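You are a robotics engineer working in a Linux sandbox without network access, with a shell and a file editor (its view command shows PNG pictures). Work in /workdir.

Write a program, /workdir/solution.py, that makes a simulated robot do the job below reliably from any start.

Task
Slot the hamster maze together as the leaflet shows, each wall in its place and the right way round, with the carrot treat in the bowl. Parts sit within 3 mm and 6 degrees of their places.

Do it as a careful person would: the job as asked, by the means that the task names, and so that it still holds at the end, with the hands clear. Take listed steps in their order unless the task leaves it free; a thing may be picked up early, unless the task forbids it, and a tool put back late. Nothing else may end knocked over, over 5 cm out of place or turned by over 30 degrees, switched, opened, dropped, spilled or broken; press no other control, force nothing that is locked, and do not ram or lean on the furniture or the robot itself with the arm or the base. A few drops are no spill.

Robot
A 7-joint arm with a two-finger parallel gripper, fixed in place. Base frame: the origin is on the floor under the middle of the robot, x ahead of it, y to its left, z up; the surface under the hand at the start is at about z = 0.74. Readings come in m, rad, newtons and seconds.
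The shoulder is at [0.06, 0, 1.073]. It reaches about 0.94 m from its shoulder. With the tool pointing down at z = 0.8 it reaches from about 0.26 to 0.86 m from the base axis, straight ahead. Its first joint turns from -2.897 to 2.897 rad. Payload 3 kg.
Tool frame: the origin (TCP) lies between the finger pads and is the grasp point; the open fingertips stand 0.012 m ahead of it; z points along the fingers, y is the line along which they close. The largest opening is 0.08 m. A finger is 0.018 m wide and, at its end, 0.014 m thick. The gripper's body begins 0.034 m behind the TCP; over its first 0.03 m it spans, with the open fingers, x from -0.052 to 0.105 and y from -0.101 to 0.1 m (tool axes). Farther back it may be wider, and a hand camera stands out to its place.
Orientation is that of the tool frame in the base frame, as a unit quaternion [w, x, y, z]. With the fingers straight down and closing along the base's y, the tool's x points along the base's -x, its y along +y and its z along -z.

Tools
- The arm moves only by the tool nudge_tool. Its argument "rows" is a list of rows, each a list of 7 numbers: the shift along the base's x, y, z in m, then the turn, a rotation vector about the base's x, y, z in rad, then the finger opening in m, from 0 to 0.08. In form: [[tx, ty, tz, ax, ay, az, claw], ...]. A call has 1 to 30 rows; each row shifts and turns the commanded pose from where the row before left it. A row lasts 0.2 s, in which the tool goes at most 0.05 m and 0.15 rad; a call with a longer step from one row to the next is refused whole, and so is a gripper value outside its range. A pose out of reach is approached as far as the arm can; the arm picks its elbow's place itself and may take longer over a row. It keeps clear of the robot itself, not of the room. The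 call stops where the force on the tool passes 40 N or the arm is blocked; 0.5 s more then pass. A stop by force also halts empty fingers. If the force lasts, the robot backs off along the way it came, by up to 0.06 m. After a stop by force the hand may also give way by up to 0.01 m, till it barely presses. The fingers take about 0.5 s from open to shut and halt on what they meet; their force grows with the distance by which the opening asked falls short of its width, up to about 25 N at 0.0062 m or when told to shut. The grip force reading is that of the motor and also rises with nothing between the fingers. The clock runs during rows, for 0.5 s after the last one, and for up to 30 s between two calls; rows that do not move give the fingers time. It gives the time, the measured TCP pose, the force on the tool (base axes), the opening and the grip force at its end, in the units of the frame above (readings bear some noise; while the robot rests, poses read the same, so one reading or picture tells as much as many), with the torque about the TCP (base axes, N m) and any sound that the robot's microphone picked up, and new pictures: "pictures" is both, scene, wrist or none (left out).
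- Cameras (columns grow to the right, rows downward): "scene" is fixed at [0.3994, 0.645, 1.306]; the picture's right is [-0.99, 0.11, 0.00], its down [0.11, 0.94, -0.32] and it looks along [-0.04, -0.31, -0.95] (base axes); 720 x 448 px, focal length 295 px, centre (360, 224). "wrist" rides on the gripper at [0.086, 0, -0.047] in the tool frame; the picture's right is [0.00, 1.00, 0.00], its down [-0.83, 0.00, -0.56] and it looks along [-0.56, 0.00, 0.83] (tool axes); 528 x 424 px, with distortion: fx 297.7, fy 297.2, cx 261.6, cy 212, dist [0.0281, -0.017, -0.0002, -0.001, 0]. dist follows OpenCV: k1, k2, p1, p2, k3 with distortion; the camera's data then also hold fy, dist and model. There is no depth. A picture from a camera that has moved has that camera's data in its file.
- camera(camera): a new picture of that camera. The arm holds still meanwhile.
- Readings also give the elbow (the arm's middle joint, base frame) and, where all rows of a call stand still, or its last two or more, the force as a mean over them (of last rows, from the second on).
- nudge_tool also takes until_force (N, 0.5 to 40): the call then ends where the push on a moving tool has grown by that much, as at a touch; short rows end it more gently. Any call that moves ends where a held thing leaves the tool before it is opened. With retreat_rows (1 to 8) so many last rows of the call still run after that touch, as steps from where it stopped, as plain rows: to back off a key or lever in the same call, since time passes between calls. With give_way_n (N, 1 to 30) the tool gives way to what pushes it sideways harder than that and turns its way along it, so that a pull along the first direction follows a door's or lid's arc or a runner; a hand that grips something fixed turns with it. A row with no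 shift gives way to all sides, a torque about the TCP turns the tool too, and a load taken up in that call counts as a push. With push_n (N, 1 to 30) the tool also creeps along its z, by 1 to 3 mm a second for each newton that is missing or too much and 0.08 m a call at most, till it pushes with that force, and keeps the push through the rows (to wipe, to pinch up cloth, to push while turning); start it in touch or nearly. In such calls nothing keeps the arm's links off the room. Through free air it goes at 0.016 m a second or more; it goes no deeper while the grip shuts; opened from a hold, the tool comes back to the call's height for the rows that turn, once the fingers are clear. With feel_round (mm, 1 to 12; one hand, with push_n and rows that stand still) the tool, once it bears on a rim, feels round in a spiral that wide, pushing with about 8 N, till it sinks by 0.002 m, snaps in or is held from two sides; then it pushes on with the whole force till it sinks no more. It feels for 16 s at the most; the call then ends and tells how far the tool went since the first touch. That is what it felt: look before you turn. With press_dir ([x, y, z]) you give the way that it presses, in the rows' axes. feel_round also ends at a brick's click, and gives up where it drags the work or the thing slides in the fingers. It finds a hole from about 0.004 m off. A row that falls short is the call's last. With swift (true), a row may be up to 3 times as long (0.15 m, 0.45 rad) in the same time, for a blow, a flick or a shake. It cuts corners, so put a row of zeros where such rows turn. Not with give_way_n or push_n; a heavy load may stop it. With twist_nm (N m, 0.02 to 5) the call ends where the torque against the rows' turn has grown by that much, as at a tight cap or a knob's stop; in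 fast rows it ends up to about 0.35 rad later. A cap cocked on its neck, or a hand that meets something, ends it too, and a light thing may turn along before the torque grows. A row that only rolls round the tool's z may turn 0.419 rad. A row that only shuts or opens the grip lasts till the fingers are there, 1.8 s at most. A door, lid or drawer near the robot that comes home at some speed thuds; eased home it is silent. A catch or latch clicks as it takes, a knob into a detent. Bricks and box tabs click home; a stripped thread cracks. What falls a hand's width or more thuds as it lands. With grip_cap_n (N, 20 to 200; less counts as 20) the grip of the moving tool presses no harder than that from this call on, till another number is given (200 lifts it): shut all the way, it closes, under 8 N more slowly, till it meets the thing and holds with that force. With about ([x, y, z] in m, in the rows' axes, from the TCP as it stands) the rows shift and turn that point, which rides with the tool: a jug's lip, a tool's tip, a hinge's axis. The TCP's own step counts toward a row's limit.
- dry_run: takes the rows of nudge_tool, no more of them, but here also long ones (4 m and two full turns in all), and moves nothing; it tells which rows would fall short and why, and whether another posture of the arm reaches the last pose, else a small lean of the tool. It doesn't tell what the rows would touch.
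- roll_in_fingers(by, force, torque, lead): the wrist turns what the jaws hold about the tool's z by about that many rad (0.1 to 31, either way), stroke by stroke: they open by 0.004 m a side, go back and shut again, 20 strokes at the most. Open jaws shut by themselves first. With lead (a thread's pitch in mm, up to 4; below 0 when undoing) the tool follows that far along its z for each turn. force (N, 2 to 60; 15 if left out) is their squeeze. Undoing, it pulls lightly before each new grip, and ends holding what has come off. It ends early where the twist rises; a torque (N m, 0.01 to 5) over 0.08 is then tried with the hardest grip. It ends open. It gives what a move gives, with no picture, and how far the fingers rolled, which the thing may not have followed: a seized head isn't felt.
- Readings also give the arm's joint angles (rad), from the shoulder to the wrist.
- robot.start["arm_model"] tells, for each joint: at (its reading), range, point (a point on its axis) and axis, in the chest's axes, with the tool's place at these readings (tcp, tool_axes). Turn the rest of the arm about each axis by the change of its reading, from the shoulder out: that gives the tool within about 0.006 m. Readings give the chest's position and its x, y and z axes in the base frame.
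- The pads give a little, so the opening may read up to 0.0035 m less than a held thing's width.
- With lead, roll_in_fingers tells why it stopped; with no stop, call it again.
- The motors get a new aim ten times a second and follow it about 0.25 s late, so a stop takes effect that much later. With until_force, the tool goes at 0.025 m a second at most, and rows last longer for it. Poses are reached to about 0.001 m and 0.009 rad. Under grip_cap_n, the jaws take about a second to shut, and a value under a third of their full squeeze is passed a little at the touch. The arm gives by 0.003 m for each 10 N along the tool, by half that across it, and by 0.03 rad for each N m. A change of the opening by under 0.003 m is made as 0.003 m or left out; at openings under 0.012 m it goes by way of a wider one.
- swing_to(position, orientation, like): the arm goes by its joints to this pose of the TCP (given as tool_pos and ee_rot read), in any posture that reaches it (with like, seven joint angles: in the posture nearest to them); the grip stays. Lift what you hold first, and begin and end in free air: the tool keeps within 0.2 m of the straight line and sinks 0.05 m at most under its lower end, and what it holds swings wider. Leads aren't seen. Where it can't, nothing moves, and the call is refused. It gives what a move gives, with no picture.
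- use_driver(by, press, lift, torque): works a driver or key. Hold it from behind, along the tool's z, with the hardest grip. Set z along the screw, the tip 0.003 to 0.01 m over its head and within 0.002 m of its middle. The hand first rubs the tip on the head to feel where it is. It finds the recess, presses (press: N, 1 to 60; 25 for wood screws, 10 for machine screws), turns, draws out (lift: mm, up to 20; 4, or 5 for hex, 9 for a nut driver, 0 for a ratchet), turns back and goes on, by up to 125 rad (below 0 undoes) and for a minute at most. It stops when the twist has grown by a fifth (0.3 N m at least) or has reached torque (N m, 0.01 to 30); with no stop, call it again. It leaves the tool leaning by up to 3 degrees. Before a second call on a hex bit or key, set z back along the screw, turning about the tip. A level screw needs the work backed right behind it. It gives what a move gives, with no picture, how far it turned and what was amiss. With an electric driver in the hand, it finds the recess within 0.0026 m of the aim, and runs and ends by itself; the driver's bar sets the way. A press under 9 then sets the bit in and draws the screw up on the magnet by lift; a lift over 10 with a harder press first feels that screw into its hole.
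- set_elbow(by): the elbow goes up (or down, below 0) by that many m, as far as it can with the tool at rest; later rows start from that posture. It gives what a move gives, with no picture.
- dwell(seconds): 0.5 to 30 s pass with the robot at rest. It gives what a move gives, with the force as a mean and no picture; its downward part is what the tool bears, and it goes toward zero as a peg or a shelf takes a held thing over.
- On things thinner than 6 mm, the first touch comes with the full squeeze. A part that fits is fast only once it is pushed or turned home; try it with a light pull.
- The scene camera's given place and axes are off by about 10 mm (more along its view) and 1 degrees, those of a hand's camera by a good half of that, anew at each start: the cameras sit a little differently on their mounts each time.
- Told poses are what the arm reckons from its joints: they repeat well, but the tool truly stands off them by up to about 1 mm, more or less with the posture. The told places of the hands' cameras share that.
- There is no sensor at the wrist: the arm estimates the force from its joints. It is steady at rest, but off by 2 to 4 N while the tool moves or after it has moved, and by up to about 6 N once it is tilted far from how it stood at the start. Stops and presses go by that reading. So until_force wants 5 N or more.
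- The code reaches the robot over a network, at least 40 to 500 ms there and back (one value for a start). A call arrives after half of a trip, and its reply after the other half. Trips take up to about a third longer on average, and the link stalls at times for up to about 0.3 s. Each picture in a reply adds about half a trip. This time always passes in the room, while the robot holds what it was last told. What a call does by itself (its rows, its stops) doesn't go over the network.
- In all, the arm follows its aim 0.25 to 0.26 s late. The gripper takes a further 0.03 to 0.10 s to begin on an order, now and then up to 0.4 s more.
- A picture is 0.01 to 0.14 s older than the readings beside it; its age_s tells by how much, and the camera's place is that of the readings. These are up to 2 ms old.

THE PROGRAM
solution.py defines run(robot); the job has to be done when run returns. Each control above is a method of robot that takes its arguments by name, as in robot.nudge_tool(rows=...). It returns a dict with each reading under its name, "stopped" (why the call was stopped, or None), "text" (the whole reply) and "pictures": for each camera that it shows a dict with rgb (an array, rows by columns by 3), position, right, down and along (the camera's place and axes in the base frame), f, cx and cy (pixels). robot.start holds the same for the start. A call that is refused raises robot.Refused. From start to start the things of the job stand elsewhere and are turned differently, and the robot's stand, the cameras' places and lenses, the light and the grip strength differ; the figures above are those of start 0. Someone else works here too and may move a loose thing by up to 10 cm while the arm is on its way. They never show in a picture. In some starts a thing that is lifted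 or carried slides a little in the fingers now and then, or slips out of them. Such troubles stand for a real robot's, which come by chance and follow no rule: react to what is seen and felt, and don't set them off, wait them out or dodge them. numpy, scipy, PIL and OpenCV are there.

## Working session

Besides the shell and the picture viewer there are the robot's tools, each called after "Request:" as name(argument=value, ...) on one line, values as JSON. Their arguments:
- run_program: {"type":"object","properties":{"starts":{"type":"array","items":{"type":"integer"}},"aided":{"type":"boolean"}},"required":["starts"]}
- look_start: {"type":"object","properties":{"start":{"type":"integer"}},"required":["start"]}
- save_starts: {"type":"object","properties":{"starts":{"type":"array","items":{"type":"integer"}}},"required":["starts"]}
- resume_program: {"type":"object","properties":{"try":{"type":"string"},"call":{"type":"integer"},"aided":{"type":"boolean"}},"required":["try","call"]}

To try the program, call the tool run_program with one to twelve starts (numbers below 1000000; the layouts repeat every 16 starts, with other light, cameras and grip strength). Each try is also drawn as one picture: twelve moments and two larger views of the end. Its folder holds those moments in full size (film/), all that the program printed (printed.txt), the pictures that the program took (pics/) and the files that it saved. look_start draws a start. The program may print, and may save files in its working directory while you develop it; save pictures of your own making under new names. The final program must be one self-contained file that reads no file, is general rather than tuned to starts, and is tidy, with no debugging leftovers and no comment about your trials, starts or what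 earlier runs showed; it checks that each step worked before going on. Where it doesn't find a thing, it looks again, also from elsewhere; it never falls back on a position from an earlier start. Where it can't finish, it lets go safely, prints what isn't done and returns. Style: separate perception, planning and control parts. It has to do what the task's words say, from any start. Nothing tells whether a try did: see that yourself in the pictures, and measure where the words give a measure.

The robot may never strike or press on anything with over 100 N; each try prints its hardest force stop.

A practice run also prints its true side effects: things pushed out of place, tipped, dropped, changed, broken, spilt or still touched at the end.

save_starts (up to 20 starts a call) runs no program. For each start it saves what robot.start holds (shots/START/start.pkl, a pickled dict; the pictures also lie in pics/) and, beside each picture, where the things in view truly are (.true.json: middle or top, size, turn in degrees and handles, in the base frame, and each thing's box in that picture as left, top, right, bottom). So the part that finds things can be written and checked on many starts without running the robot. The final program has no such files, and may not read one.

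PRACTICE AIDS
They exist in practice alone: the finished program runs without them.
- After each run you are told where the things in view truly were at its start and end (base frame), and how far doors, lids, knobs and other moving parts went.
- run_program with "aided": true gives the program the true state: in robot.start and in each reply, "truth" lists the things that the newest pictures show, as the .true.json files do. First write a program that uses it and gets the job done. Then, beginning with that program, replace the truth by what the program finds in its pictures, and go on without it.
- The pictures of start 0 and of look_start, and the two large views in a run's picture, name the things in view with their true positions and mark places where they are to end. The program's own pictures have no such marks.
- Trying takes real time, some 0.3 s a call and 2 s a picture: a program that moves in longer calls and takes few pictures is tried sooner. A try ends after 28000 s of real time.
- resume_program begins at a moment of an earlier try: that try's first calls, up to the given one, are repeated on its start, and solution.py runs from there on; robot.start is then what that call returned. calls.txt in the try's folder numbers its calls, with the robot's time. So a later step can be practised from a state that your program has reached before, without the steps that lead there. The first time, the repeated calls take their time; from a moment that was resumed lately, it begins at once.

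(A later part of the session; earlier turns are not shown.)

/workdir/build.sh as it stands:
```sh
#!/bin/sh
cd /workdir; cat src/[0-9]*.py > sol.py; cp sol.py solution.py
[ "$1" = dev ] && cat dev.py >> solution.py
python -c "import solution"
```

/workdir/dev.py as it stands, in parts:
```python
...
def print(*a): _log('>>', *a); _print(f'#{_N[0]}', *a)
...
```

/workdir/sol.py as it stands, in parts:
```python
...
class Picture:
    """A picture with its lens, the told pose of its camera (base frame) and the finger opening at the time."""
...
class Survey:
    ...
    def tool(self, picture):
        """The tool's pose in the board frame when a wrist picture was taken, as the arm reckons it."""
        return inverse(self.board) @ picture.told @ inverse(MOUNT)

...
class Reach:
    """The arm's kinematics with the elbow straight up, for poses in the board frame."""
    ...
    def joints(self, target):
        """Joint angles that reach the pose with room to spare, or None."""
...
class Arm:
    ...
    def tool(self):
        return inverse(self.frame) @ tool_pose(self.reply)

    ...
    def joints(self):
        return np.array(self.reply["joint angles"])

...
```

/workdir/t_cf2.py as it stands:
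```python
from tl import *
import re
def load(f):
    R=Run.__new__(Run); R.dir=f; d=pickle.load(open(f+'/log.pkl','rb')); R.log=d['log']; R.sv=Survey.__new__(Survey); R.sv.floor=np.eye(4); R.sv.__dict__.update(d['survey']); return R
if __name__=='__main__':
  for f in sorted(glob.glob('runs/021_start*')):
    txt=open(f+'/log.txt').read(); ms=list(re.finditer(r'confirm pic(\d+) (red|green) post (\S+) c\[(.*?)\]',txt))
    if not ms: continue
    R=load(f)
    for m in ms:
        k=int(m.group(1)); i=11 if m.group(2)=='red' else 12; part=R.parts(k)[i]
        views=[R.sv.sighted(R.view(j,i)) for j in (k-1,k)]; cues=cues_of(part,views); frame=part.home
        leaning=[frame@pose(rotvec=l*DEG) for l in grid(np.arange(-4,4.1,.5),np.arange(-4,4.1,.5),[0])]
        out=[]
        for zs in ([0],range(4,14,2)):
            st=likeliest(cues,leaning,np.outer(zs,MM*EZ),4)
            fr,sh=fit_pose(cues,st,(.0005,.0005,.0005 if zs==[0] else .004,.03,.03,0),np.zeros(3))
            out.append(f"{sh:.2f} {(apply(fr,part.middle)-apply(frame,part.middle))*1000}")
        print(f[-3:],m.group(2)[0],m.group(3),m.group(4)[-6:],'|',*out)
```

Request:
run_program(starts=[145,146,148,151,152,153,154,155,156,157,158,159])

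```text
start 145: the program ran to its end; ended at 742 s after 387 calls; force stops 1, the hardest at 40 N; side effects: none; picture: runs/044_start145/film.png
truly, at the start (base frame, m): green long wall middle [0.388, 0.637, 0.79], turned -45.0 degrees; yellow long wall middle [0.459, 0.708, 0.79], turned -45.0 degrees; blue long wall middle [0.353, 0.602, 0.79], turned -45.0 degrees; brown long wall middle [0.424, 0.672, 0.79], turned -45.0 degrees; brown cross wall middle [0.769, 0.264, 0.784], turned -45.0 degrees; red cross wall middle [0.832, 0.2, 0.784], turned -45.0 degrees; white cross wall middle [0.737, 0.296, 0.784], turned -45.0 degrees; pink cross wall middle [0.8, 0.232, 0.784], turned -45.0 degrees; brown cross wall middle [0.864, 0.168, 0.784], turned -45.0 degrees; green marker post middle [0.263, 0.593, 0.809], turned -45.0 degrees; red marker post middle [0.305, 0.55, 0.809], turned -45.0 degrees; treat bowl middle [0.296, 0.435, 0.753], turned 35.0 degrees; carrot treat middle [0.61, 0.161, 0.756], turned 6.0 degrees
truly, at the end (base frame, m): green long wall middle [0.539, 0.359, 0.794], turned -45.0 degrees; yellow long wall middle [0.581, 0.401, 0.794], turned -45.0 degrees; blue long wall middle [0.623, 0.444, 0.794], turned -45.0 degrees; brown long wall middle [0.666, 0.486, 0.794], turned -45.0 degrees; brown cross wall middle [0.517, 0.507, 0.8], turned -45.0 degrees; red cross wall middle [0.56, 0.465, 0.8], turned -45.0 degrees; white cross wall middle [0.602, 0.422, 0.8], turned -45.0 degrees; pink cross wall middle [0.645, 0.38, 0.8], turned -45.0 degrees; brown cross wall middle [0.687, 0.337, 0.8], turned -45.0 degrees; green marker post middle [0.429, 0.427, 0.813], turned -124.0 degrees; red marker post middle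 [0.581, 0.274, 0.813], turned -102.0 degrees; treat bowl middle [0.624, 0.316, 0.766], turned 19.0 degrees; carrot treat middle [0.624, 0.317, 0.765], turned 45.0 degrees; maze floor middle [0.595, 0.415, 0.757], turned -45.0 degrees; hamster maze work board middle [0.57, 0.419, 0.752], turned -45.0 degrees; leaflet middle [0.793, 0.677, 0.873], turned -38.0 degrees
#178 yellow long wall: the yellow long wall stood in the way of a finger
#236 red cross wall: the fingers met something at the red cross wall
#387 The maze is complete.
calls [29, 25, 32, 20, 19, 63, 22, 35, 21, 21, 22, 31, 23] pics 134 real 1000

start 146: the program ran to its end; ended at 556 s after 317 calls; force stops 0; side effects: none; picture: runs/044_start146/film.png
truly, at the start (base frame, m): green long wall middle [0.575, 0.176, 0.79], turned -90.0 degrees; yellow long wall middle [0.675, 0.176, 0.79], turned -90.0 degrees; blue long wall middle [0.525, 0.176, 0.79], turned -90.0 degrees; brown long wall middle [0.625, 0.176, 0.79], turned -90.0 degrees; brown cross wall middle [0.58, -0.357, 0.784], turned -90.0 degrees; red cross wall middle [0.58, -0.447, 0.784], turned -90.0 degrees; white cross wall middle [0.58, -0.312, 0.784], turned -90.0 degrees; pink cross wall middle [0.58, -0.402, 0.784], turned -90.0 degrees; brown cross wall middle [0.58, -0.492, 0.784], turned -90.0 degrees; green marker post middle [0.455, 0.233, 0.809], turned -90.0 degrees; red marker post middle [0.455, 0.173, 0.809], turned -90.0 degrees; treat bowl middle [0.369, 0.029, 0.753], turned -140.0 degrees; carrot treat middle [0.403, -0.283, 0.756], turned -6.0 degrees; maze floor middle [0.564, -0.127, 0.757], turned -90.0 degrees; hamster maze work board middle [0.55, -0.107, 0.752], turned -90.0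 degrees
truly, at the end (base frame, m): green long wall middle [0.485, -0.127, 0.794], turned -90.0 degrees; yellow long wall middle [0.545, -0.127, 0.794], turned -90.0 degrees; blue long wall middle [0.605, -0.127, 0.794], turned -90.0 degrees; brown long wall middle [0.665, -0.127, 0.794], turned -90.0 degrees; brown cross wall middle [0.575, -0.007, 0.8], turned -90.0 degrees; red cross wall middle [0.575, -0.067, 0.8], turned -90.0 degrees; white cross wall middle [0.575, -0.127, 0.8], turned -90.0 degrees; pink cross wall middle [0.575, -0.187, 0.8], turned -90.0 degrees; brown cross wall middle [0.575, -0.247, 0.8], turned -90.0 degrees; green marker post middle [0.455, -0.001, 0.813], turned -167.0 degrees; red marker post middle [0.455, -0.217, 0.813], turned -169.0 degrees; treat bowl middle [0.515, -0.217, 0.766], turned -140.0 degrees; carrot treat middle [0.515, -0.217, 0.765], turned 0.0 degrees; maze floor middle [0.564, -0.127, 0.757], turned -90.0 degrees; hamster maze work board middle [0.55, -0.107, 0.752], turned -90.0 degrees; leaflet middle [0.888, -0.159, 0.873], turned -100.0 degrees
#317 The maze is complete.
calls [28, 25, 26, 21, 21, 21, 25, 22, 18, 19, 18, 22, 25] pics 109 real 747

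start 148: the program ran to its end; ended at 711 s after 378 calls; force stops 0; side effects: none; picture: runs/044_start148/film.png
truly, at the start (base frame, m): green long wall middle [0.459, 0.496, 0.79], turned -45.0 degrees; yellow long wall middle [0.53, 0.566, 0.79], turned -45.0 degrees; blue long wall middle [0.424, 0.46, 0.79], turned -45.0 degrees; brown long wall middle [0.494, 0.531, 0.79], turned -45.0 degrees; brown cross wall middle [0.839, 0.122, 0.784], turned -45.0 degrees; red cross wall middle [0.903, 0.059, 0.784], turned -45.0 degrees; white cross wall middle [0.808, 0.154, 0.784], turned -45.0 degrees; pink cross wall middle [0.871, 0.091, 0.784], turned -45.0 degrees; brown cross wall middle [0.935, 0.027, 0.784], turned -45.0 degrees; green marker post middle [0.334, 0.451, 0.809], turned -45.0 degrees; red marker post middle [0.376, 0.409, 0.809], turned -45.0 degrees; treat bowl middle [0.453, 0.305, 0.762], turned -140.0 degrees; carrot treat middle [0.733, 0.112, 0.756], turned -51.0 degrees
truly, at the end (base frame, m): green long wall middle [0.61, 0.218, 0.794], turned -45.0 degrees; yellow long wall middle [0.653, 0.26, 0.794], turned -45.0 degrees; blue long wall middle [0.695, 0.303, 0.794], turned -45.0 degrees; brown long wall middle [0.738, 0.345, 0.794], turned -45.0 degrees; brown cross wall middle [0.589, 0.366, 0.8], turned -45.0 degrees; red cross wall middle [0.632, 0.324, 0.8], turned -45.0 degrees; white cross wall middle [0.674, 0.282, 0.8], turned -45.0 degrees; pink cross wall middle [0.717, 0.239, 0.8], turned -45.0 degrees; brown cross wall middle [0.759, 0.196, 0.8], turned -45.0 degrees; green marker post middle [0.501, 0.286, 0.814], turned -101.0 degrees; red marker post middle [0.652, 0.133, 0.813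], turned -104.0 degrees; treat bowl middle [0.695, 0.175, 0.766], turned -79.0 degrees; carrot treat middle [0.695, 0.176, 0.765], turned -46.0 degrees; maze floor middle [0.666, 0.274, 0.757], turned -45.0 degrees; hamster maze work board middle [0.641, 0.278, 0.752], turned -45.0 degrees; leaflet middle [0.888, 0.497, 0.873], turned -40.0 degrees
#378 The maze is complete.
calls [30, 21, 25, 20, 21, 20, 25, 49, 20, 47, 21, 22, 32] pics 132 real 987

start 151: the program ran to its end; ended at 735 s after 427 calls; force stops 0; side effects: none; picture: runs/044_start151/film.png
truly, at the start (base frame, m): green long wall middle [0.388, 0.566, 0.79], turned -45.0 degrees; yellow long wall middle [0.459, 0.637, 0.79], turned -45.0 degrees; blue long wall middle [0.353, 0.531, 0.79], turned -45.0 degrees; brown long wall middle [0.424, 0.602, 0.79], turned -45.0 degrees; brown cross wall middle [0.769, 0.193, 0.784], turned -45.0 degrees; red cross wall middle [0.832, 0.129, 0.784], turned -45.0 degrees; white cross wall middle [0.737, 0.225, 0.784], turned -45.0 degrees; pink cross wall middle [0.8, 0.161, 0.784], turned -45.0 degrees; brown cross wall middle [0.864, 0.098, 0.784], turned -45.0 degrees; green marker post middle [0.263, 0.522, 0.809], turned -45.0 degrees; red marker post middle [0.305, 0.479, 0.809], turned -45.0 degrees; treat bowl middle [0.35, 0.445, 0.762], turned 90.0 degrees; carrot treat middle [0.618, 0.075, 0.756], turned -4.0 degrees
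truly, at the end (base frame, m): green long wall middle [0.54, 0.289, 0.794], turned -45.0 degrees; yellow long wall middle [0.583, 0.332, 0.794], turned -45.0 degrees; blue long wall middle [0.625, 0.374, 0.794], turned -45.0 degrees; brown long wall middle [0.668, 0.416, 0.794], turned -45.0 degrees; brown cross wall middle [0.689, 0.267, 0.8], turned -45.0 degrees; red cross wall middle [0.561, 0.395, 0.8], turned -45.0 degrees; white cross wall middle [0.603, 0.353, 0.8], turned -45.0 degrees; pink cross wall middle [0.646, 0.31, 0.8], turned -45.0 degrees; brown cross wall middle [0.519, 0.437, 0.8], turned -45.0 degrees; green marker post middle [0.429, 0.356, 0.813], turned -106.0 degrees; red marker post middle [0.582, 0.204, 0.813], turned -63.0 degrees; treat bowl middle [0.623, 0.246, 0.766], turned 30.0 degrees; carrot treat middle [0.625, 0.246, 0.765], turned 45.0 degrees; maze floor middle [0.595, 0.344, 0.757], turned -45.0 degrees; hamster maze work board middle [0.571, 0.348, 0.752], turned -45.0 degrees; leaflet middle [0.807, 0.573, 0.873], turned -41.0 degrees
#347 red post: the red post does not go into its place
#367 red post: the red post is no longer where it was
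#427 The maze is complete.
calls [28, 26, 24, 21, 41, 22, 25, 18, 21, 18, 21, 114, 23] pics 151 real 1015

start 152: the program ran to its end; ended at 733 s after 409 calls; force stops 1, the hardest at 40 N; side effects: none; picture: runs/044_start152/film.png
truly, at the start (base frame, m): green long wall middle [0.424, 0.531, 0.79], turned -45.0 degrees; yellow long wall middle [0.494, 0.602, 0.79], turned -45.0 degrees; blue long wall middle [0.388, 0.496, 0.79], turned -45.0 degrees; brown long wall middle [0.459, 0.566, 0.79], turned -45.0 degrees; brown cross wall middle [0.804, 0.158, 0.784], turned -45.0 degrees; red cross wall middle [0.868, 0.094, 0.784], turned -45.0 degrees; white cross wall middle [0.772, 0.189, 0.784], turned -45.0 degrees; pink cross wall middle [0.836, 0.126, 0.784], turned -45.0 degrees; brown cross wall middle [0.899, 0.062, 0.784], turned -45.0 degrees; green marker post middle [0.298, 0.486, 0.809], turned -45.0 degrees; red marker post middle [0.341, 0.444, 0.809], turned -45.0 degrees; treat bowl middle [0.346, 0.383, 0.762], turned 90.0 degrees; carrot treat middle [0.607, 0.127, 0.756], turned -9.0 degrees; hamster maze work board middle [0.606, 0.313, 0.752], turned -45.0 degrees; maze floor middle [0.63, 0.309, 0.757], turned -45.0 degrees
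truly, at the end (base frame, m): green long wall middle [0.574, 0.252, 0.794], turned -45.0 degrees; yellow long wall middle [0.616, 0.294, 0.794], turned -45.0 degrees; blue long wall middle [0.659, 0.337, 0.794], turned -45.0 degrees; brown long wall middle [0.701, 0.379, 0.794], turned -45.0 degrees; brown cross wall middle [0.553, 0.4, 0.8], turned -45.0 degrees; red cross wall middle [0.596, 0.358, 0.8], turned -45.0 degrees; white cross wall middle [0.638, 0.316, 0.8], turned -45.0 degrees; pink cross wall middle [0.68, 0.273, 0.8], turned -45.0 degrees; brown cross wall middle [0.723, 0.231, 0.8], turned -45.0 degrees; green marker post middle [0.463, 0.32, 0.814], turned -102.0 degrees; red marker post middle [0.617, 0.168, 0.813], turned -102.0 degrees; treat bowl middle [0.66, 0.21, 0.766], turned 135.0 degrees; carrot treat middle [0.66, 0.211, 0.765], turned -45.0 degrees; maze floor middle [0.63, 0.309, 0.757], turned -45.0 degrees; hamster maze work board middle [0.606, 0.313, 0.752], turned -45.0 degrees; leaflet middle [0.852, 0.479, 0.873], turned -49.0 degrees
#67 carrot: the carrot stood in the way of a finger
#109 blue long wall: it slid in the fingers
#409 The maze is complete.
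calls [31, 42, 55, 20, 34, 21, 26, 19, 21, 21, 22, 39, 33] pics 141 real 1011

start 153: the program ran to its end; ended at 673 s after 342 calls; force stops 0; side effects: none; picture: runs/044_start153/film.png
truly, at the start (base frame, m): green long wall middle [0.317, 0.566, 0.79], turned -45.0 degrees; yellow long wall middle [0.388, 0.637, 0.79], turned -45.0 degrees; blue long wall middle [0.282, 0.531, 0.79], turned -45.0 degrees; brown long wall middle [0.353, 0.602, 0.79], turned -45.0 degrees; brown cross wall middle [0.698, 0.193, 0.784], turned -45.0 degrees; red cross wall middle [0.762, 0.129, 0.784], turned -45.0 degrees; white cross wall middle [0.666, 0.225, 0.784], turned -45.0 degrees; pink cross wall middle [0.73, 0.161, 0.784], turned -45.0 degrees; brown cross wall middle [0.793, 0.098, 0.784], turned -45.0 degrees; green marker post middle [0.192, 0.522, 0.809], turned -45.0 degrees; red marker post middle [0.235, 0.479, 0.809], turned -45.0 degrees; treat bowl middle [0.286, 0.403, 0.762], turned -90.0 degrees; carrot treat middle [0.572, 0.018, 0.747], turned -101.0 degrees; hamster maze work board middle [0.5, 0.349, 0.752], turned -45.0 degrees; maze floor middle [0.524, 0.344, 0.757], turned -45.0 degrees
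truly, at the end (base frame, m): green long wall middle [0.469, 0.288, 0.794], turned -45.0 degrees; yellow long wall middle [0.511, 0.331, 0.794], turned -45.0 degrees; blue long wall middle [0.553, 0.373, 0.794], turned -45.0 degrees; brown long wall middle [0.596, 0.416, 0.794], turned -45.0 degrees; brown cross wall middle [0.447, 0.437, 0.8], turned -45.0 degrees; red cross wall middle [0.49, 0.395, 0.8], turned -45.0 degrees; white cross wall middle [0.532, 0.352, 0.8], turned -45.0 degrees; pink cross wall middle [0.575, 0.31, 0.8], turned -45.0 degrees; brown cross wall middle [0.617, 0.268, 0.8], turned -45.0 degrees; green marker post middle [0.358, 0.356, 0.813], turned -122.0 degrees; red marker post middle [0.511, 0.204, 0.813], turned -122.0 degrees; treat bowl middle [0.553, 0.245, 0.766], turned -97.0 degrees; carrot treat middle [0.554, 0.246, 0.765], turned -138.0 degrees; maze floor middle [0.524, 0.344, 0.757], turned -45.0 degrees; hamster maze work board middle [0.5, 0.349, 0.752], turned -45.0 degrees; leaflet middle [0.733, 0.601, 0.873], turned -33.0 degrees
#146 yellow long wall: it slid in the fingers
#342 The maze is complete.
calls [28, 25, 24, 20, 18, 47, 26, 22, 20, 22, 22, 22, 22] pics 119 real 902

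start 154: the program ran to its end; ended at 682 s after 340 calls; force stops 0; side effects: none; picture: runs/044_start154/film.png
truly, at the start (base frame, m): green long wall middle [0.353, 0.531, 0.79], turned -45.0 degrees; yellow long wall middle [0.424, 0.602, 0.79], turned -45.0 degrees; blue long wall middle [0.317, 0.496, 0.79], turned -45.0 degrees; brown long wall middle [0.388, 0.566, 0.79], turned -45.0 degrees; brown cross wall middle [0.733, 0.158, 0.784], turned -45.0 degrees; red cross wall middle [0.797, 0.094, 0.784], turned -45.0 degrees; white cross wall middle [0.701, 0.19, 0.784], turned -45.0 degrees; pink cross wall middle [0.765, 0.126, 0.784], turned -45.0 degrees; brown cross wall middle [0.829, 0.062, 0.784], turned -45.0 degrees; green marker post middle [0.228, 0.486, 0.809], turned -45.0 degrees; red marker post middle [0.27, 0.444, 0.809], turned -45.0 degrees; treat bowl middle [0.335, 0.339, 0.762], turned -148.0 degrees; carrot treat middle [0.53, 0.091, 0.756], turned -59.0 degrees; maze floor middle [0.559, 0.309, 0.757], turned -45.0 degrees; hamster maze work board middle [0.535, 0.313, 0.752], turned -45.0 degrees
truly, at the end (base frame, m): green long wall middle [0.504, 0.253, 0.794], turned -45.0 degrees; yellow long wall middle [0.546, 0.296, 0.794], turned -45.0 degrees; blue long wall middle [0.588, 0.338, 0.794], turned -45.0 degrees; brown long wall middle [0.631, 0.381, 0.794], turned -45.0 degrees; brown cross wall middle [0.652, 0.232, 0.8], turned -45.0 degrees; red cross wall middle [0.525, 0.359, 0.8], turned -45.0 degrees; white cross wall middle [0.567, 0.316, 0.8], turned -45.0 degrees; pink cross wall middle [0.61, 0.275, 0.8], turned -45.0 degrees; brown cross wall middle [0.482, 0.402,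 0.8], turned -45.0 degrees; green marker post middle [0.393, 0.321, 0.813], turned -124.0 degrees; red marker post middle [0.546, 0.168, 0.813], turned -101.0 degrees; treat bowl middle [0.588, 0.21, 0.766], turned -164.0 degrees; carrot treat middle [0.589, 0.211, 0.765], turned -45.0 degrees; maze floor middle [0.56, 0.309, 0.757], turned -45.0 degrees; hamster maze work board middle [0.535, 0.313, 0.752], turned -45.0 degrees; leaflet middle [0.793, 0.509, 0.873], turned -35.0 degrees
#340 The maze is complete.
calls [28, 25, 24, 21, 20, 24, 26, 21, 21, 21, 21, 30, 33] pics 119 real 904

start 155: the program ran to its end; ended at 105 s after 56 calls; force stops 0; side effects: none; picture: runs/044_start155/film.png
truly, at the start (base frame, m): green long wall middle [0.317, 0.566, 0.79], turned -45.0 degrees; yellow long wall middle [0.388, 0.637, 0.79], turned -45.0 degrees; blue long wall middle [0.282, 0.531, 0.79], turned -45.0 degrees; brown long wall middle [0.353, 0.602, 0.79], turned -45.0 degrees; brown cross wall middle [0.698, 0.193, 0.784], turned -45.0 degrees; red cross wall middle [0.762, 0.129, 0.784], turned -45.0 degrees; white cross wall middle [0.666, 0.225, 0.784], turned -45.0 degrees; pink cross wall middle [0.73, 0.161, 0.784], turned -45.0 degrees; brown cross wall middle [0.793, 0.098, 0.784], turned -45.0 degrees; green marker post middle [0.192, 0.522, 0.809], turned -45.0 degrees; red marker post middle [0.235, 0.479, 0.809], turned -45.0 degrees; treat bowl middle [0.256, 0.433, 0.762], turned -34.0 degrees; carrot treat middle [0.477, 0.153, 0.756], turned -30.0 degrees; maze floor middle [0.524, 0.344, 0.757], turned -45.0 degrees; hamster maze work board middle [0.5, 0.349, 0.752], turned -45.0 degrees
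truly, at the end (base frame, m): green long wall middle [0.317, 0.566, 0.79], turned -45.0 degrees; yellow long wall middle [0.388, 0.637, 0.79], turned -45.0 degrees; blue long wall middle [0.282, 0.531, 0.79], turned -45.0 degrees; brown long wall middle [0.353, 0.602, 0.79], turned -45.0 degrees; brown cross wall middle [0.698, 0.193, 0.784], turned -45.0 degrees; red cross wall middle [0.762, 0.129, 0.784], turned -45.0 degrees; white cross wall middle [0.666, 0.225, 0.784], turned -45.0 degrees; pink cross wall middle [0.73, 0.161, 0.784], turned -45.0 degrees; brown cross wall middle [0.793, 0.098, 0.784], turned -45.0 degrees; green marker post middle [0.192, 0.522, 0.809], turned -45.0 degrees; red marker post middle [0.235, 0.479, 0.809], turned -45.0 degrees; treat bowl middle [0.552, 0.246, 0.766], turned -110.0 degrees; carrot treat middle [0.477, 0.153, 0.756], turned -30.0 degrees; maze floor middle [0.524, 0.344, 0.757], turned -45.0 degrees; hamster maze work board middle [0.5, 0.349, 0.752], turned -45.0 degrees; leaflet middle [0.767, 0.503, 0.873], turned -40.0 degrees
#50 bowl: the arm was stopped on its way (out of reach)
#53 bowl: the arm was stopped on its way (out of reach)
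#56 the arm was stopped on its way (out of reach)
#56 Not in place: bowl, carrot, blue long wall, brown long wall, green long wall, yellow long wall, white cross wall, red cross wall, brown cross wall, brown cross wall, pink cross wall, red post, green post.
calls [31] pics 20 real 146

start 156: the program ran to its end; ended at 627 s after 315 calls; force stops 0; side effects: none; picture: runs/044_start156/film.png
truly, at the start (base frame, m): green long wall middle [0.353, 0.602, 0.79], turned -45.0 degrees; yellow long wall middle [0.424, 0.672, 0.79], turned -45.0 degrees; blue long wall middle [0.317, 0.566, 0.79], turned -45.0 degrees; brown long wall middle [0.388, 0.637, 0.79], turned -45.0 degrees; brown cross wall middle [0.733, 0.228, 0.784], turned -45.0 degrees; red cross wall middle [0.797, 0.165, 0.784], turned -45.0 degrees; white cross wall middle [0.701, 0.26, 0.784], turned -45.0 degrees; pink cross wall middle [0.765, 0.197, 0.784], turned -45.0 degrees; brown cross wall middle [0.829, 0.133, 0.784], turned -45.0 degrees; green marker post middle [0.228, 0.557, 0.809], turned -45.0 degrees; red marker post middle [0.27, 0.515, 0.809], turned -45.0 degrees; treat bowl middle [0.329, 0.421, 0.762], turned -72.0 degrees; carrot treat middle [0.537, 0.176, 0.756], turned 49.0 degrees; hamster maze work board middle [0.535, 0.384, 0.752], turned -45.0 degrees; maze floor middle [0.559, 0.38, 0.757], turned -45.0 degrees
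truly, at the end (base frame, m): green long wall middle [0.503, 0.324, 0.794], turned -45.0 degrees; yellow long wall middle [0.546, 0.366, 0.794], turned -45.0 degrees; blue long wall middle [0.589, 0.409, 0.794], turned -45.0 degrees; brown long wall middle [0.631, 0.451, 0.794], turned -45.0 degrees; brown cross wall middle [0.483, 0.473, 0.8], turned -45.0 degrees; red cross wall middle [0.525, 0.43, 0.8], turned -45.0 degrees; white cross wall middle [0.567, 0.388, 0.8], turned -45.0 degrees; pink cross wall middle [0.61, 0.345, 0.8], turned -45.0 degrees; brown cross wall middle [0.652, 0.303, 0.8], turned -45.0 degrees; green marker post middle [0.393, 0.392, 0.813], turned -122.0 degrees; red marker post middle [0.546, 0.239, 0.813], turned -122.0 degrees; treat bowl middle [0.589, 0.281, 0.766], turned -72.0 degrees; carrot treat middle [0.589, 0.282, 0.765], turned -45.0 degrees; maze floor middle [0.559, 0.38, 0.757], turned -45.0 degrees; hamster maze work board middle [0.535, 0.384, 0.752], turned -45.0 degrees; leaflet middle [0.772, 0.631, 0.873], turned -48.0 degrees
#315 The maze is complete.
calls [27, 26, 24, 20, 22, 18, 25, 19, 20, 22, 22, 22, 22] pics 110 real 825

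start 157: the program ran to its end; ended at 544 s after 334 calls; force stops 0; side effects: none; picture: runs/044_start157/film.png
truly, at the start (base frame, m): green long wall middle [0.625, 0.226, 0.79], turned -90.0 degrees; yellow long wall middle [0.725, 0.226, 0.79], turned -90.0 degrees; blue long wall middle [0.575, 0.226, 0.79], turned -90.0 degrees; brown long wall middle [0.675, 0.226, 0.79], turned -90.0 degrees; brown cross wall middle [0.63, -0.307, 0.784], turned -90.0 degrees; red cross wall middle [0.63, -0.397, 0.784], turned -90.0 degrees; white cross wall middle [0.63, -0.262, 0.784], turned -90.0 degrees; pink cross wall middle [0.63, -0.352, 0.784], turned -90.0 degrees; brown cross wall middle [0.63, -0.442, 0.784], turned -90.0 degrees; green marker post middle [0.505, 0.283, 0.809], turned -90.0 degrees; red marker post middle [0.505, 0.223, 0.809], turned -90.0 degrees; treat bowl middle [0.482, 0.169, 0.762], turned -143.0 degrees; carrot treat middle [0.418, -0.195, 0.747], turned 121.0 degrees; maze floor middle [0.614, -0.077, 0.757], turned -90.0 degrees; hamster maze work board middle [0.6, -0.057, 0.752], turned -90.0 degrees
truly, at the end (base frame, m): green long wall middle [0.535, -0.077, 0.794], turned -90.0 degrees; yellow long wall middle [0.595, -0.077, 0.794], turned -90.0 degrees; blue long wall middle [0.655, -0.077, 0.794], turned -90.0 degrees; brown long wall middle [0.715, -0.077, 0.794], turned -90.0 degrees; brown cross wall middle [0.625, 0.043, 0.8], turned -90.0 degrees; red cross wall middle [0.625, -0.017, 0.8], turned -90.0 degrees; white cross wall middle [0.625, -0.077, 0.8], turned -90.0 degrees; pink cross wall middle [0.626, -0.137, 0.8], turned -90.0 degrees; brown cross wall middle [0.626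, -0.197, 0.8], turned -90.0 degrees; green marker post middle [0.505, 0.049, 0.813], turned -152.0 degrees; red marker post middle [0.505, -0.167, 0.813], turned -169.0 degrees; treat bowl middle [0.565, -0.167, 0.766], turned -113.0 degrees; carrot treat middle [0.564, -0.166, 0.765], turned 82.0 degrees; maze floor middle [0.614, -0.077, 0.757], turned -90.0 degrees; hamster maze work board middle [0.6, -0.057, 0.752], turned -90.0 degrees; leaflet middle [0.923, -0.162, 0.873], turned -95.0 degrees
#334 The maze is complete.
calls [29, 25, 24, 21, 21, 21, 26, 21, 18, 21, 19, 41, 23] pics 116 real 740

start 158: the program ran to its end; ended at 855 s after 430 calls; force stops 0; side effects: none; picture: runs/044_start158/film.png
truly, at the start (base frame, m): green long wall middle [0.388, 0.496, 0.79], turned -45.0 degrees; yellow long wall middle [0.459, 0.566, 0.79], turned -45.0 degrees; blue long wall middle [0.353, 0.46, 0.79], turned -45.0 degrees; brown long wall middle [0.424, 0.531, 0.79], turned -45.0 degrees; brown cross wall middle [0.769, 0.122, 0.784], turned -45.0 degrees; red cross wall middle [0.832, 0.059, 0.784], turned -45.0 degrees; white cross wall middle [0.737, 0.154, 0.784], turned -45.0 degrees; pink cross wall middle [0.8, 0.091, 0.784], turned -45.0 degrees; brown cross wall middle [0.864, 0.027, 0.784], turned -45.0 degrees; green marker post middle [0.263, 0.451, 0.809], turned -45.0 degrees; red marker post middle [0.305, 0.409, 0.809], turned -45.0 degrees; treat bowl middle [0.321, 0.338, 0.762], turned -21.0 degrees; carrot treat middle [0.518, 0.069, 0.747], turned 143.0 degrees; maze floor middle [0.595, 0.274, 0.757], turned -45.0 degrees; hamster maze work board middle [0.571, 0.278, 0.752], turned -45.0 degrees
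truly, at the end (base frame, m): green long wall middle [0.539, 0.218, 0.794], turned -45.0 degrees; yellow long wall middle [0.581, 0.26, 0.794], turned -45.0 degrees; blue long wall middle [0.624, 0.303, 0.794], turned -45.0 degrees; brown long wall middle [0.666, 0.345, 0.794], turned -45.0 degrees; brown cross wall middle [0.687, 0.197, 0.8], turned -45.0 degrees; red cross wall middle [0.56, 0.324, 0.8], turned -45.0 degrees; white cross wall middle [0.602, 0.281, 0.8], turned -45.0 degrees; pink cross wall middle [0.645, 0.239, 0.8], turned -45.0 degrees; brown cross wall middle [0.517, 0.366, 0.8], turned -45.0 degrees; green marker post middle [0.429, 0.285, 0.813], turned -102.0 degrees; red marker post middle [0.581, 0.133, 0.813], turned -102.0 degrees; treat bowl middle [0.624, 0.175, 0.766], turned 13.0 degrees; carrot treat middle [0.624, 0.173, 0.765], turned 135.0 degrees; maze floor middle [0.595, 0.274, 0.757], turned -45.0 degrees; hamster maze work board middle [0.571, 0.278, 0.752], turned -45.0 degrees; leaflet middle [0.837, 0.446, 0.873], turned -46.0 degrees
#97 blue long wall: it slipped out of the fingers
#430 The maze is complete.
calls [37, 25, 110, 20, 21, 21, 23, 21, 21, 22, 21, 22, 42] pics 147 real 1112

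start 159: the program ran to its end; ended at 517 s after 311 calls; force stops 0; side effects: none; picture: runs/044_start159/film.png
truly, at the start (base frame, m): green long wall middle [0.317, 0.566, 0.79], turned -45.0 degrees; yellow long wall middle [0.388, 0.637, 0.79], turned -45.0 degrees; blue long wall middle [0.282, 0.531, 0.79], turned -45.0 degrees; brown long wall middle [0.353, 0.602, 0.79], turned -45.0 degrees; brown cross wall middle [0.698, 0.193, 0.784], turned -45.0 degrees; red cross wall middle [0.762, 0.129, 0.784], turned -45.0 degrees; white cross wall middle [0.666, 0.225, 0.784], turned -45.0 degrees; pink cross wall middle [0.73, 0.161, 0.784], turned -45.0 degrees; brown cross wall middle [0.793, 0.098, 0.784], turned -45.0 degrees; green marker post middle [0.192, 0.522, 0.809], turned -45.0 degrees; red marker post middle [0.235, 0.479, 0.809], turned -45.0 degrees; treat bowl middle [0.214, 0.422, 0.762], turned -106.0 degrees; carrot treat middle [0.504, 0.159, 0.756], turned -145.0 degrees
truly, at the end (base frame, m): green long wall middle [0.469, 0.288, 0.794], turned -45.0 degrees; yellow long wall middle [0.511, 0.331, 0.794], turned -45.0 degrees; blue long wall middle [0.553, 0.374, 0.794], turned -45.0 degrees; brown long wall middle [0.595, 0.416, 0.794], turned -45.0 degrees; brown cross wall middle [0.447, 0.437, 0.8], turned -45.0 degrees; red cross wall middle [0.489, 0.394, 0.8], turned -45.0 degrees; white cross wall middle [0.532, 0.352, 0.8], turned -45.0 degrees; pink cross wall middle [0.574, 0.309, 0.8], turned -45.0 degrees; brown cross wall middle [0.617, 0.268, 0.8], turned -45.0 degrees; green marker post middle [0.358, 0.356, 0.813], turned -122.0 degrees; red marker post middle [0.511, 0.204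, 0.813], turned -122.0 degrees; treat bowl middle [0.553, 0.245, 0.766], turned -136.0 degrees; carrot treat middle [0.554, 0.246, 0.765], turned -135.0 degrees; maze floor middle [0.524, 0.344, 0.757], turned -45.0 degrees; hamster maze work board middle [0.5, 0.349, 0.752], turned -45.0 degrees; leaflet middle [0.77, 0.561, 0.873], turned -62.0 degrees
#311 The maze is complete.
calls [28, 25, 25, 20, 18, 17, 22, 21, 22, 22, 22, 22, 22] pics 109 real 722
```

```bash
cd /workdir; cat lq.sh; tail -22 runs/044_start155/log.txt | cut -c1-260; head -c 600 runs/044_start155/calls.txt; tail -8 runs/044_start155/calls.txt | cut -c1-400
```

```text
#!/bin/bash
# lq.sh try from to : compact log of one part (touches, rises, confirms)
sed -n "/== $2/,/== $3/p" runs/$1/log.txt | grep -E '^==|^>>|rises|confirm|take| rack|in slot|pressed|floor moved|found|locate|force|blocked|left the|heard' | sed -E 's/ q3 [-0-9.]+//; s/nudge //; s/ +/ /g' | cut -c1-150
   #42 nudge t88 at[ 88.1 -52.2  33.5] off[ 0.4 -1.3  0.1] [ 0.1 -0.1  0.2] F[ 1.  -0.3  1.6] gap 32.9 q3 0.16 
  pic18 measure True slid [ 0.4  0.2 -0.4] [ 0.2 -0.1 -0.1]
  sight c[ 89.5 -49.4  18.3] yaw 59.9 roll -0.1 pitch -0.0 
   #44 nudge t89 at[ 89.2 -51.2  32.3] off[ 0.9 -0.7 -0.3] [ 0.  -0.2  0.1] F[ 1.2 -0.4  1.2] gap 32.9 q3 0.16 
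  pic19 measure True slid [ 0.4  0.2 -0.4] [ 0.2 -0.1 -0.1]
  sight c[ 90.6 -48.4  17.2] yaw 59.9 roll -0.1 pitch -0.0 
   #46 nudge t92 at[ 88.4 -52.1  32.2] off[ 0.7 -1.  -0.7] [-0.1  0.3 -0.1] F[ 1.3  0.4 -0. ] gap 32.9 q3 0.18 
   #47 nudge t95 at[ 88.3 -51.6  16.8] off[ 0.6 -0.6  5. ] [-0.1  0.2  0.1] F[ 2.7 -0.  -0. ] gap 32.9 q3 0.11 TOUCH
  rises [0. 0.]
   #48 nudge t96 at[ 88.2 -51.6  16.7] off[-0.1 -0.  -0.1] [0. 0. 0.] F[ 2.6  0.1 -0.7] gap 43.1 q3 0.11 
   #49 nudge t98 at[ 88.1 -52.3  56.8] off[-0.3 -0.7  0. ] [-0.1  0.1 -0.1] F[ 1.3 -0.   0.3] gap 43.1 q3 0.30 
   #50 nudge t99 at[ 81.4 -43.2  68.9] off[ 17.4 -20.  -29.9] [20.9  4.1  3. ] F[-0.1 -0.5  0. ] gap 43.1 q3 0.16  out of reach, approached as far as the arm can: row 3 (row 3: joint 6 at its end (1 is at the should
>> bowl: the arm was stopped on its way (out of reach)
   #51 nudge t100 at[ 80.6 -43.   68.8] off[-0.8  0.2 -0.1] [-0.   0.2  0. ] F[-0.4  0.1  0.1] gap 62.9 q3 0.16 
   #52 nudge t101 at[ 81.3 -44.9  93.3] off[ -0.1  -1.7 -66.7] [0.1 0.1 0. ] F[-0.3  0.3 -0.1] gap 62.9 q3 -0.05  out of reach, approached as far as the arm can: row 2 (row 2: joint 5, 6 at its end (1 is at the sho
   #53 nudge t102 at[ 75.2 -46.9  99.5] off[ 139.    21.1 -201.1] [ 13.7 -24.9 -30.5] F[ 1.2  1.3 -0.8] gap 62.9 q3 -0.01  out of reach, approached as far as the arm can: row 2 (row 2: joint 5, 6 at its end (1 is at the sho
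>> bowl: the arm was stopped on its way (out of reach)
   #54 nudge t103 at[ 75.3 -46.8  99.4] off[ 0.1  0.1 -0.1] [0.1 0.1 0. ] F[ 1.1  1.3 -0.8] gap 79.0 q3 -0.01 
   #55 nudge t104 at[ 76.4 -47.8 107.2] off[  1.2  -0.9 -52.8] [ 0.5 -0.3 -0.1] F[ 0.6  0.5 -0.6] gap 79.0 q3 -0.02  out of reach, approached as far as the arm can: row 1 (row 1: joint 5, 6 at its end (1 is at the sho
   #56 nudge t105 at[ 73.7 -48.8 108.2] off[  73.7  -18.4 -116.2] [ 25.2 -11.1 -27.1] F[ 1.9  0.9 -1.2] gap 79.0 q3 -0.01  out of reach, approached as far as the arm can: row 2 (row 2: joint 5, 6 at its end (1 is at the sho
>> the arm was stopped on its way (out of reach)
>> Not in place: bowl, carrot, blue long wall, brown long wall, green long wall, yellow long wall, white cross wall, red cross wall, brown cross wall, brown cross wall, pink cross wall, red post, green post.
1 3.8 s nudge_tool
2 3.9 s camera
3 8.5 s nudge_tool
4 8.6 s camera
5 11.5 s nudge_tool
6 11.7 s camera
7 15.8 s nudge_tool
8 15.9 s camera
9 21.5 s nudge_tool
10 21.6 s camera
11 25.8 s nudge_tool
12 25.9 s camera
13 28.9 s nudge_tool
14 29.0 s camera
15 33.5 s nudge_tool
16 33.6 s camera
17 41.6 s nudge_tool
18 42.9 s nudge_tool
19 43.0 s camera
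20 45.9 s nudge_tool
21 46.1 s camera
22 49.0 s nudge_tool
23 49.1 s camera
24 55.5 s nudge_tool
25 55.7 s camera
26 58.2 s nudge_tool
27 58.3 s camera
28 61.2 s nudge_tool
29 61.3 s camera
30 63.9 s nudge_tool
31 64.0 s camera
32 69.7 s nudge_tool
349 97.8 s nudge_tool
50 99.0 s nudge_tool
51 100.0 s nudge_tool
52 101.1 s nudge_tool
53 102.1 s nudge_tool
54 103.2 s nudge_tool
55 104.0 s nudge_tool
56 105.0 s nudge_tool
```

```bash
cd /workdir && sed -n '/== bowl/,/#42/p' runs/044_start155/log.txt | cut -c1-170; python - <<'EOF'
import pickle,numpy as np
np.set_printoptions(precision=3,suppress=True)
d=pickle.load(open('runs/044_start155/log.pkl','rb')); m=d['start']['arm_model']
print(np.array(m['range']).T); print(np.array(m['axis'])); print(m['at'])
EOF
ls runs/044_start155 runs/044_start155/pics | head -30 | tr '\n' ' '; cat runs/044_start155/pics/$(ls runs/044_start155/pics | grep json | tail -1)
```

```text
== bowl (call 25)
   #26 nudge t58 at[-220.4 -199.8  202.6] off[-0.4 -0.6 -0.6] [-0.2  0.1  0.1] F[0.2 0.8 0.3] gap 80.0 q3 0.12 
   #28 nudge t61 at[-281.1 -134.9  105.3] off[-0.1  0.1 -0.8] [-0.3  0.2  0.1] F[-0.6  2.5  0.1] gap 80.0 q3 0.22 
   #30 nudge t64 at[-230.2 -106.1  117.2] off[ 0.3 -0.2 -0.2] [-0.1 -0.  -0. ] F[-0.8  1.2 -0.8] gap 80.0 q3 0.27 
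 locate pic14 0.77 c[-252.  -126.8   -2.3] yaw 0.0 roll 0.0 pitch -0.0
 found pic14 c[-252.  -126.8   -2.3] yaw 0.0 roll 0.0 pitch -0.0 
 take c[-252.  -126.8   -2.3] yaw 0.0 roll 0.0 pitch -0.0 hold [ 2.2 -2.2 29.1] lean 23 
   #32 nudge t70 at[-249.4 -129.5   55.5] off[ 0.4 -0.5  0.2] [-0.   0.   0.1] F[0.  0.7 0.3] gap 49.9 q3 0.68 
   #34 nudge t71 at[-250.3 -128.9   43.7] off[-0.2  0.2  0.6] [-0.   0.1  0.1] F[-1.7 -0.8 -0.8] gap 49.9 q3 0.63 
   #35 nudge t73 at[-249.8 -128.9   12.9] off[ 0.2  0.3 -0.2] [-0.1  0.1  0.2] F[-0.1  0.3  1.1] gap 49.9 q3 0.35 
   #36 nudge t74 at[-249.8 -128.9   13. ] off[ 0.2  0.3 -0.1] [-0.   0.   0.1] F[-0.2  0.2  1.2] gap 32.9 q3 0.35 
   #38 nudge t75 at[-250.2 -129.4   28.1] off[-0.2 -0.3 -0. ] [-0.1  0.1  0.2] F[-1.3 -0.4  1.8] gap 32.9 q3 0.46 
   #39 nudge t81 at[-105.2  -96.5   46.3] off[-193.7  -44.8    4.3] [ 0.  -0.  43.2] F[ 0.9 -1.6  0.5] gap 32.9 q3 0.21 
   #40 nudge t86 at[ 89.  -52.6  41. ] off[ 0.6 -0.9 -0.9] [-0.1  0.2  0.5] F[-0.8 -0.3  0.4] gap 32.9 q3 0.20 
  pic17 measure True slid [ 0.3  0.  -0.3] [ 0.3 -0.1 -0.1]
  sight c[ 90.7 -49.8  26.1] yaw 60.4 roll -0.2 pitch -0.0 
   #42 nudge t88 at[ 88.1 -52.2  33.5] off[ 0.4 -1.3  0.1] [ 0.1 -0.1  0.2] F[ 1.  -0.3  1.6] gap 32.9 q3 0.16 
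[[-2.862 -1.728 -2.862  0.105 -2.862 -0.576 -3.648]
 [ 2.862  1.728  2.862  3.037  2.862  3.124  2.077]]
[[ 0.     0.     1.   ]
 [-0.643  0.766  0.   ]
 [-0.219 -0.184  0.958]
 [-0.659  0.752 -0.006]
 [ 0.648  0.564 -0.511]
 [-0.657  0.754 -0.   ]
 [ 0.    -0.    -1.   ]]
[0.69848, -0.28972, 0.02234, 2.39738, 0.00716, 1.03376, 0.71593]
runs/044_start155: calls.txt film film.png log.pkl log.txt pics printed.txt solution.py  runs/044_start155/pics: 000_scene.json 000_scene.png 000_wrist.json 000_wrist.png 002_wrist.json 002_wrist.png 005_wrist.json 005_wrist.png 007_wrist.json 007_wrist.png 010_wrist.json 010_wrist.png 013_wrist.json 013_wrist.png 015_wrist.json 015_wrist.png 018_wrist.json 018_wrist.png 020_wrist.json {"position": [0.4561, 0.2202, 0.8083], "right": [-0.257, 0.9664, 0.0013], "down": [0.5228, 0.1378, 0.8413], "along": [0.8128, 0.2169, -0.5406], "f": 297.7, "cx": 261.6, "cy": 212.0, "fy": 297.2, "dist": [0.0281, -0.017, -0.0002, -0.001, 0], "model": "radial", "age_s": 0.064}
```

```bash
cd /workdir && cat mkres.py; cat > t_q6.py <<'EOF'
from t_cf2 import *
for f in sorted(glob.glob('runs/04[34]_start*')):
    d=pickle.load(open(f+'/log.pkl','rb')); R=load(f); reach=Reach(d['start']); reach.board=R.sv.board
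    q=[]
    for k in range(5,len(R.log)):
        p=R.log[k]['pictures']['wrist']; pic=Picture({**p,'rgb':np.zeros((2,2,3))},0); j=reach.joints(R.sv.tool(pic))
        if j is not None: q.append((k,*j))
    q=np.array(q); i=np.argmin(q[:,6]); i5=np.argmax(np.abs(q[:,5]))
    print(f[-3:],'min q6',q[i],'max|q5|',q[i5,[0,5,6]])
    if f.endswith('155'): print(q[-6:])
EOF
python t_q6.py
```

```text
"""mkres.py TRY CALL [extra.py]: dev build that resumes from a logged state."""
import sys,pickle,base64,glob,os
os.system('./build.sh dev')
d=glob.glob(f'runs/{sys.argv[1]}')[0]; call=int(sys.argv[2]); L=pickle.load(open(d+'/log.pkl','rb'))
st=L['state'][call]
import numpy as np
import re
before=None; txt=open(d+'/log.txt').read(); txt=txt[:txt.index(f'#{max(n for n in map(int,re.findall(r"#(\d+) ",txt)) if n<=call)} ')]
if 'wall' in txt[txt.rindex('== '):].split('\n')[0] and ' take' in txt[txt.rindex('== '):]:
    ks=[int(k) for k in re.findall(r'overview pics (\d+) (\d+)',txt[:txt.rindex(' take')])[-1]]
    n=int(re.search(r'#(\d+) ',txt[txt.rindex(' take'):]).group(1))
    before=dict(logs=[L['log'][k] for k in ks],frames=L['state'][n-1]['frames']); print('before',ks)
blob=base64.b64encode(pickle.dumps(dict(before=before,call=call,survey={**L['survey'],'board':st.get('board',L['survey']['board']),'floor':np.eye(4) if st.get('floor') is None else st['floor']},frames=st['frames'],start=L['start']))).decode()
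s=open('solution.py').read()+f"\n_RESUME = {blob!r}\n"
for f in sys.argv[3:]: s+=open(f).read()
open('solution.py','w').write(s); print(os.path.basename(d),[int(x[2]) for x in st['frames']])
136 min q6 [105.     0.33   0.16   0.     2.46   0.26   0.18  -1.95] max|q5| [102.    -0.57   0.61]
137 min q6 [117.     0.86  -0.11   0.     2.84  -0.2    0.06  -1.33] max|q5| [20.   -0.83  0.21]
138 min q6 [26.    0.35  0.28  0.    2.41 -0.78  0.17 -0.46] max|q5| [26.   -0.78  0.17]
139 min q6 [18.    0.31  0.52  0.    2.22 -1.52  0.02  1.56] max|q5| [16.    1.96  0.13]
140 min q6 [20.    0.5   0.34  0.    2.29 -0.68  0.26 -0.44] max|q5| [20.   -0.68  0.26]
141 min q6 [28.   -0.25  0.41  0.    2.41  0.53  0.06 -0.65] max|q5| [26.    1.44  0.19]
142 min q6 [23.    0.1   0.1   0.    2.69 -0.71  0.15 -0.51] max|q5| [23.   -0.71  0.15]
143 min q6 [104.     0.41  -0.03   0.     2.74  -0.3    0.09  -1.2 ] max|q5| [20.   -0.84  0.2 ]
144 min q6 [16.    1.    0.32  0.    2.66  0.    0.17 -0.83] max|q5| [20.   -0.84  0.2 ]
147 min q6 [16.    1.05  0.4   0.    2.69  0.29 -0.19 -0.08] max|q5| [15.   -0.97 -0.01]
149 min q6 [16.    0.96  0.44  0.    2.75  0.16 -0.39  0.01] max|q5| [115.     0.67   0.45]
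150 min q6 [16.    0.98  0.43  0.    2.74  0.12 -0.34  0.03] max|q5| [13.   -0.62  0.43]
145 min q6 [125.     0.51   0.18   0.     2.41   0.41   0.23  -2.21] max|q5| [20.   -0.57  0.32]
146 min q6 [20.   -0.51  0.16  0.    2.59 -0.97  0.12 -0.34] max|q5| [20.   -0.97  0.12]
148 min q6 [20.    0.27  0.45  0.    2.15 -0.42  0.22 -0.89] max|q5| [26.   -0.74  0.53]
151 min q6 [18.    0.3   0.6   0.    2.13 -0.91  0.02  0.95] max|q5| [140.     1.95   0.65]
152 min q6 [139.     0.69   0.02   0.     2.68   0.08   0.09  -1.7 ] max|q5| [129.    -0.58   0.63]
153 min q6 [29.    0.51  0.45  0.    2.36  0.4   0.09 -0.55] max|q5| [20.   -0.87  0.19]
154 min q6 [20.    0.35  0.28  0.    2.4  -0.75  0.17 -0.5 ] max|q5| [117.    -0.76   0.37]
155 min q6 [17.    0.31  0.48  0.    2.25 -1.42  0.01  1.46] max|q5| [16.    1.92  0.13]
[[14.    1.04  0.18  0.    2.38  0.4   0.7  -0.59]
 [15.    1.28  0.31  0.    2.46  1.64  0.12 -1.91]
 [16.    1.27  0.44  0.    2.36  1.92  0.13 -2.21]
 [17.    0.31  0.48  0.    2.25 -1.42  0.01  1.46]
 [18.    0.31  0.51  0.    2.23 -1.5   0.02  1.54]
 [19.    0.31  0.51  0.    2.23 -1.49  0.02  1.54]]
156 min q6 [20.    0.5   0.34  0.    2.29 -0.71  0.26 -0.41] max|q5| [20.   -0.71  0.26]
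157 min q6 [28.   -0.24  0.42  0.    2.4   0.54  0.05 -0.66] max|q5| [26.    1.5   0.18]
158 min q6 [26.    0.09  0.11  0.    2.69 -0.74  0.13 -0.49] max|q5| [26.   -0.74  0.13]
159 min q6 [20.    0.45  0.25  0.    2.44 -0.82  0.2  -0.34] max|q5| [20.   -0.82  0.2 ]
```

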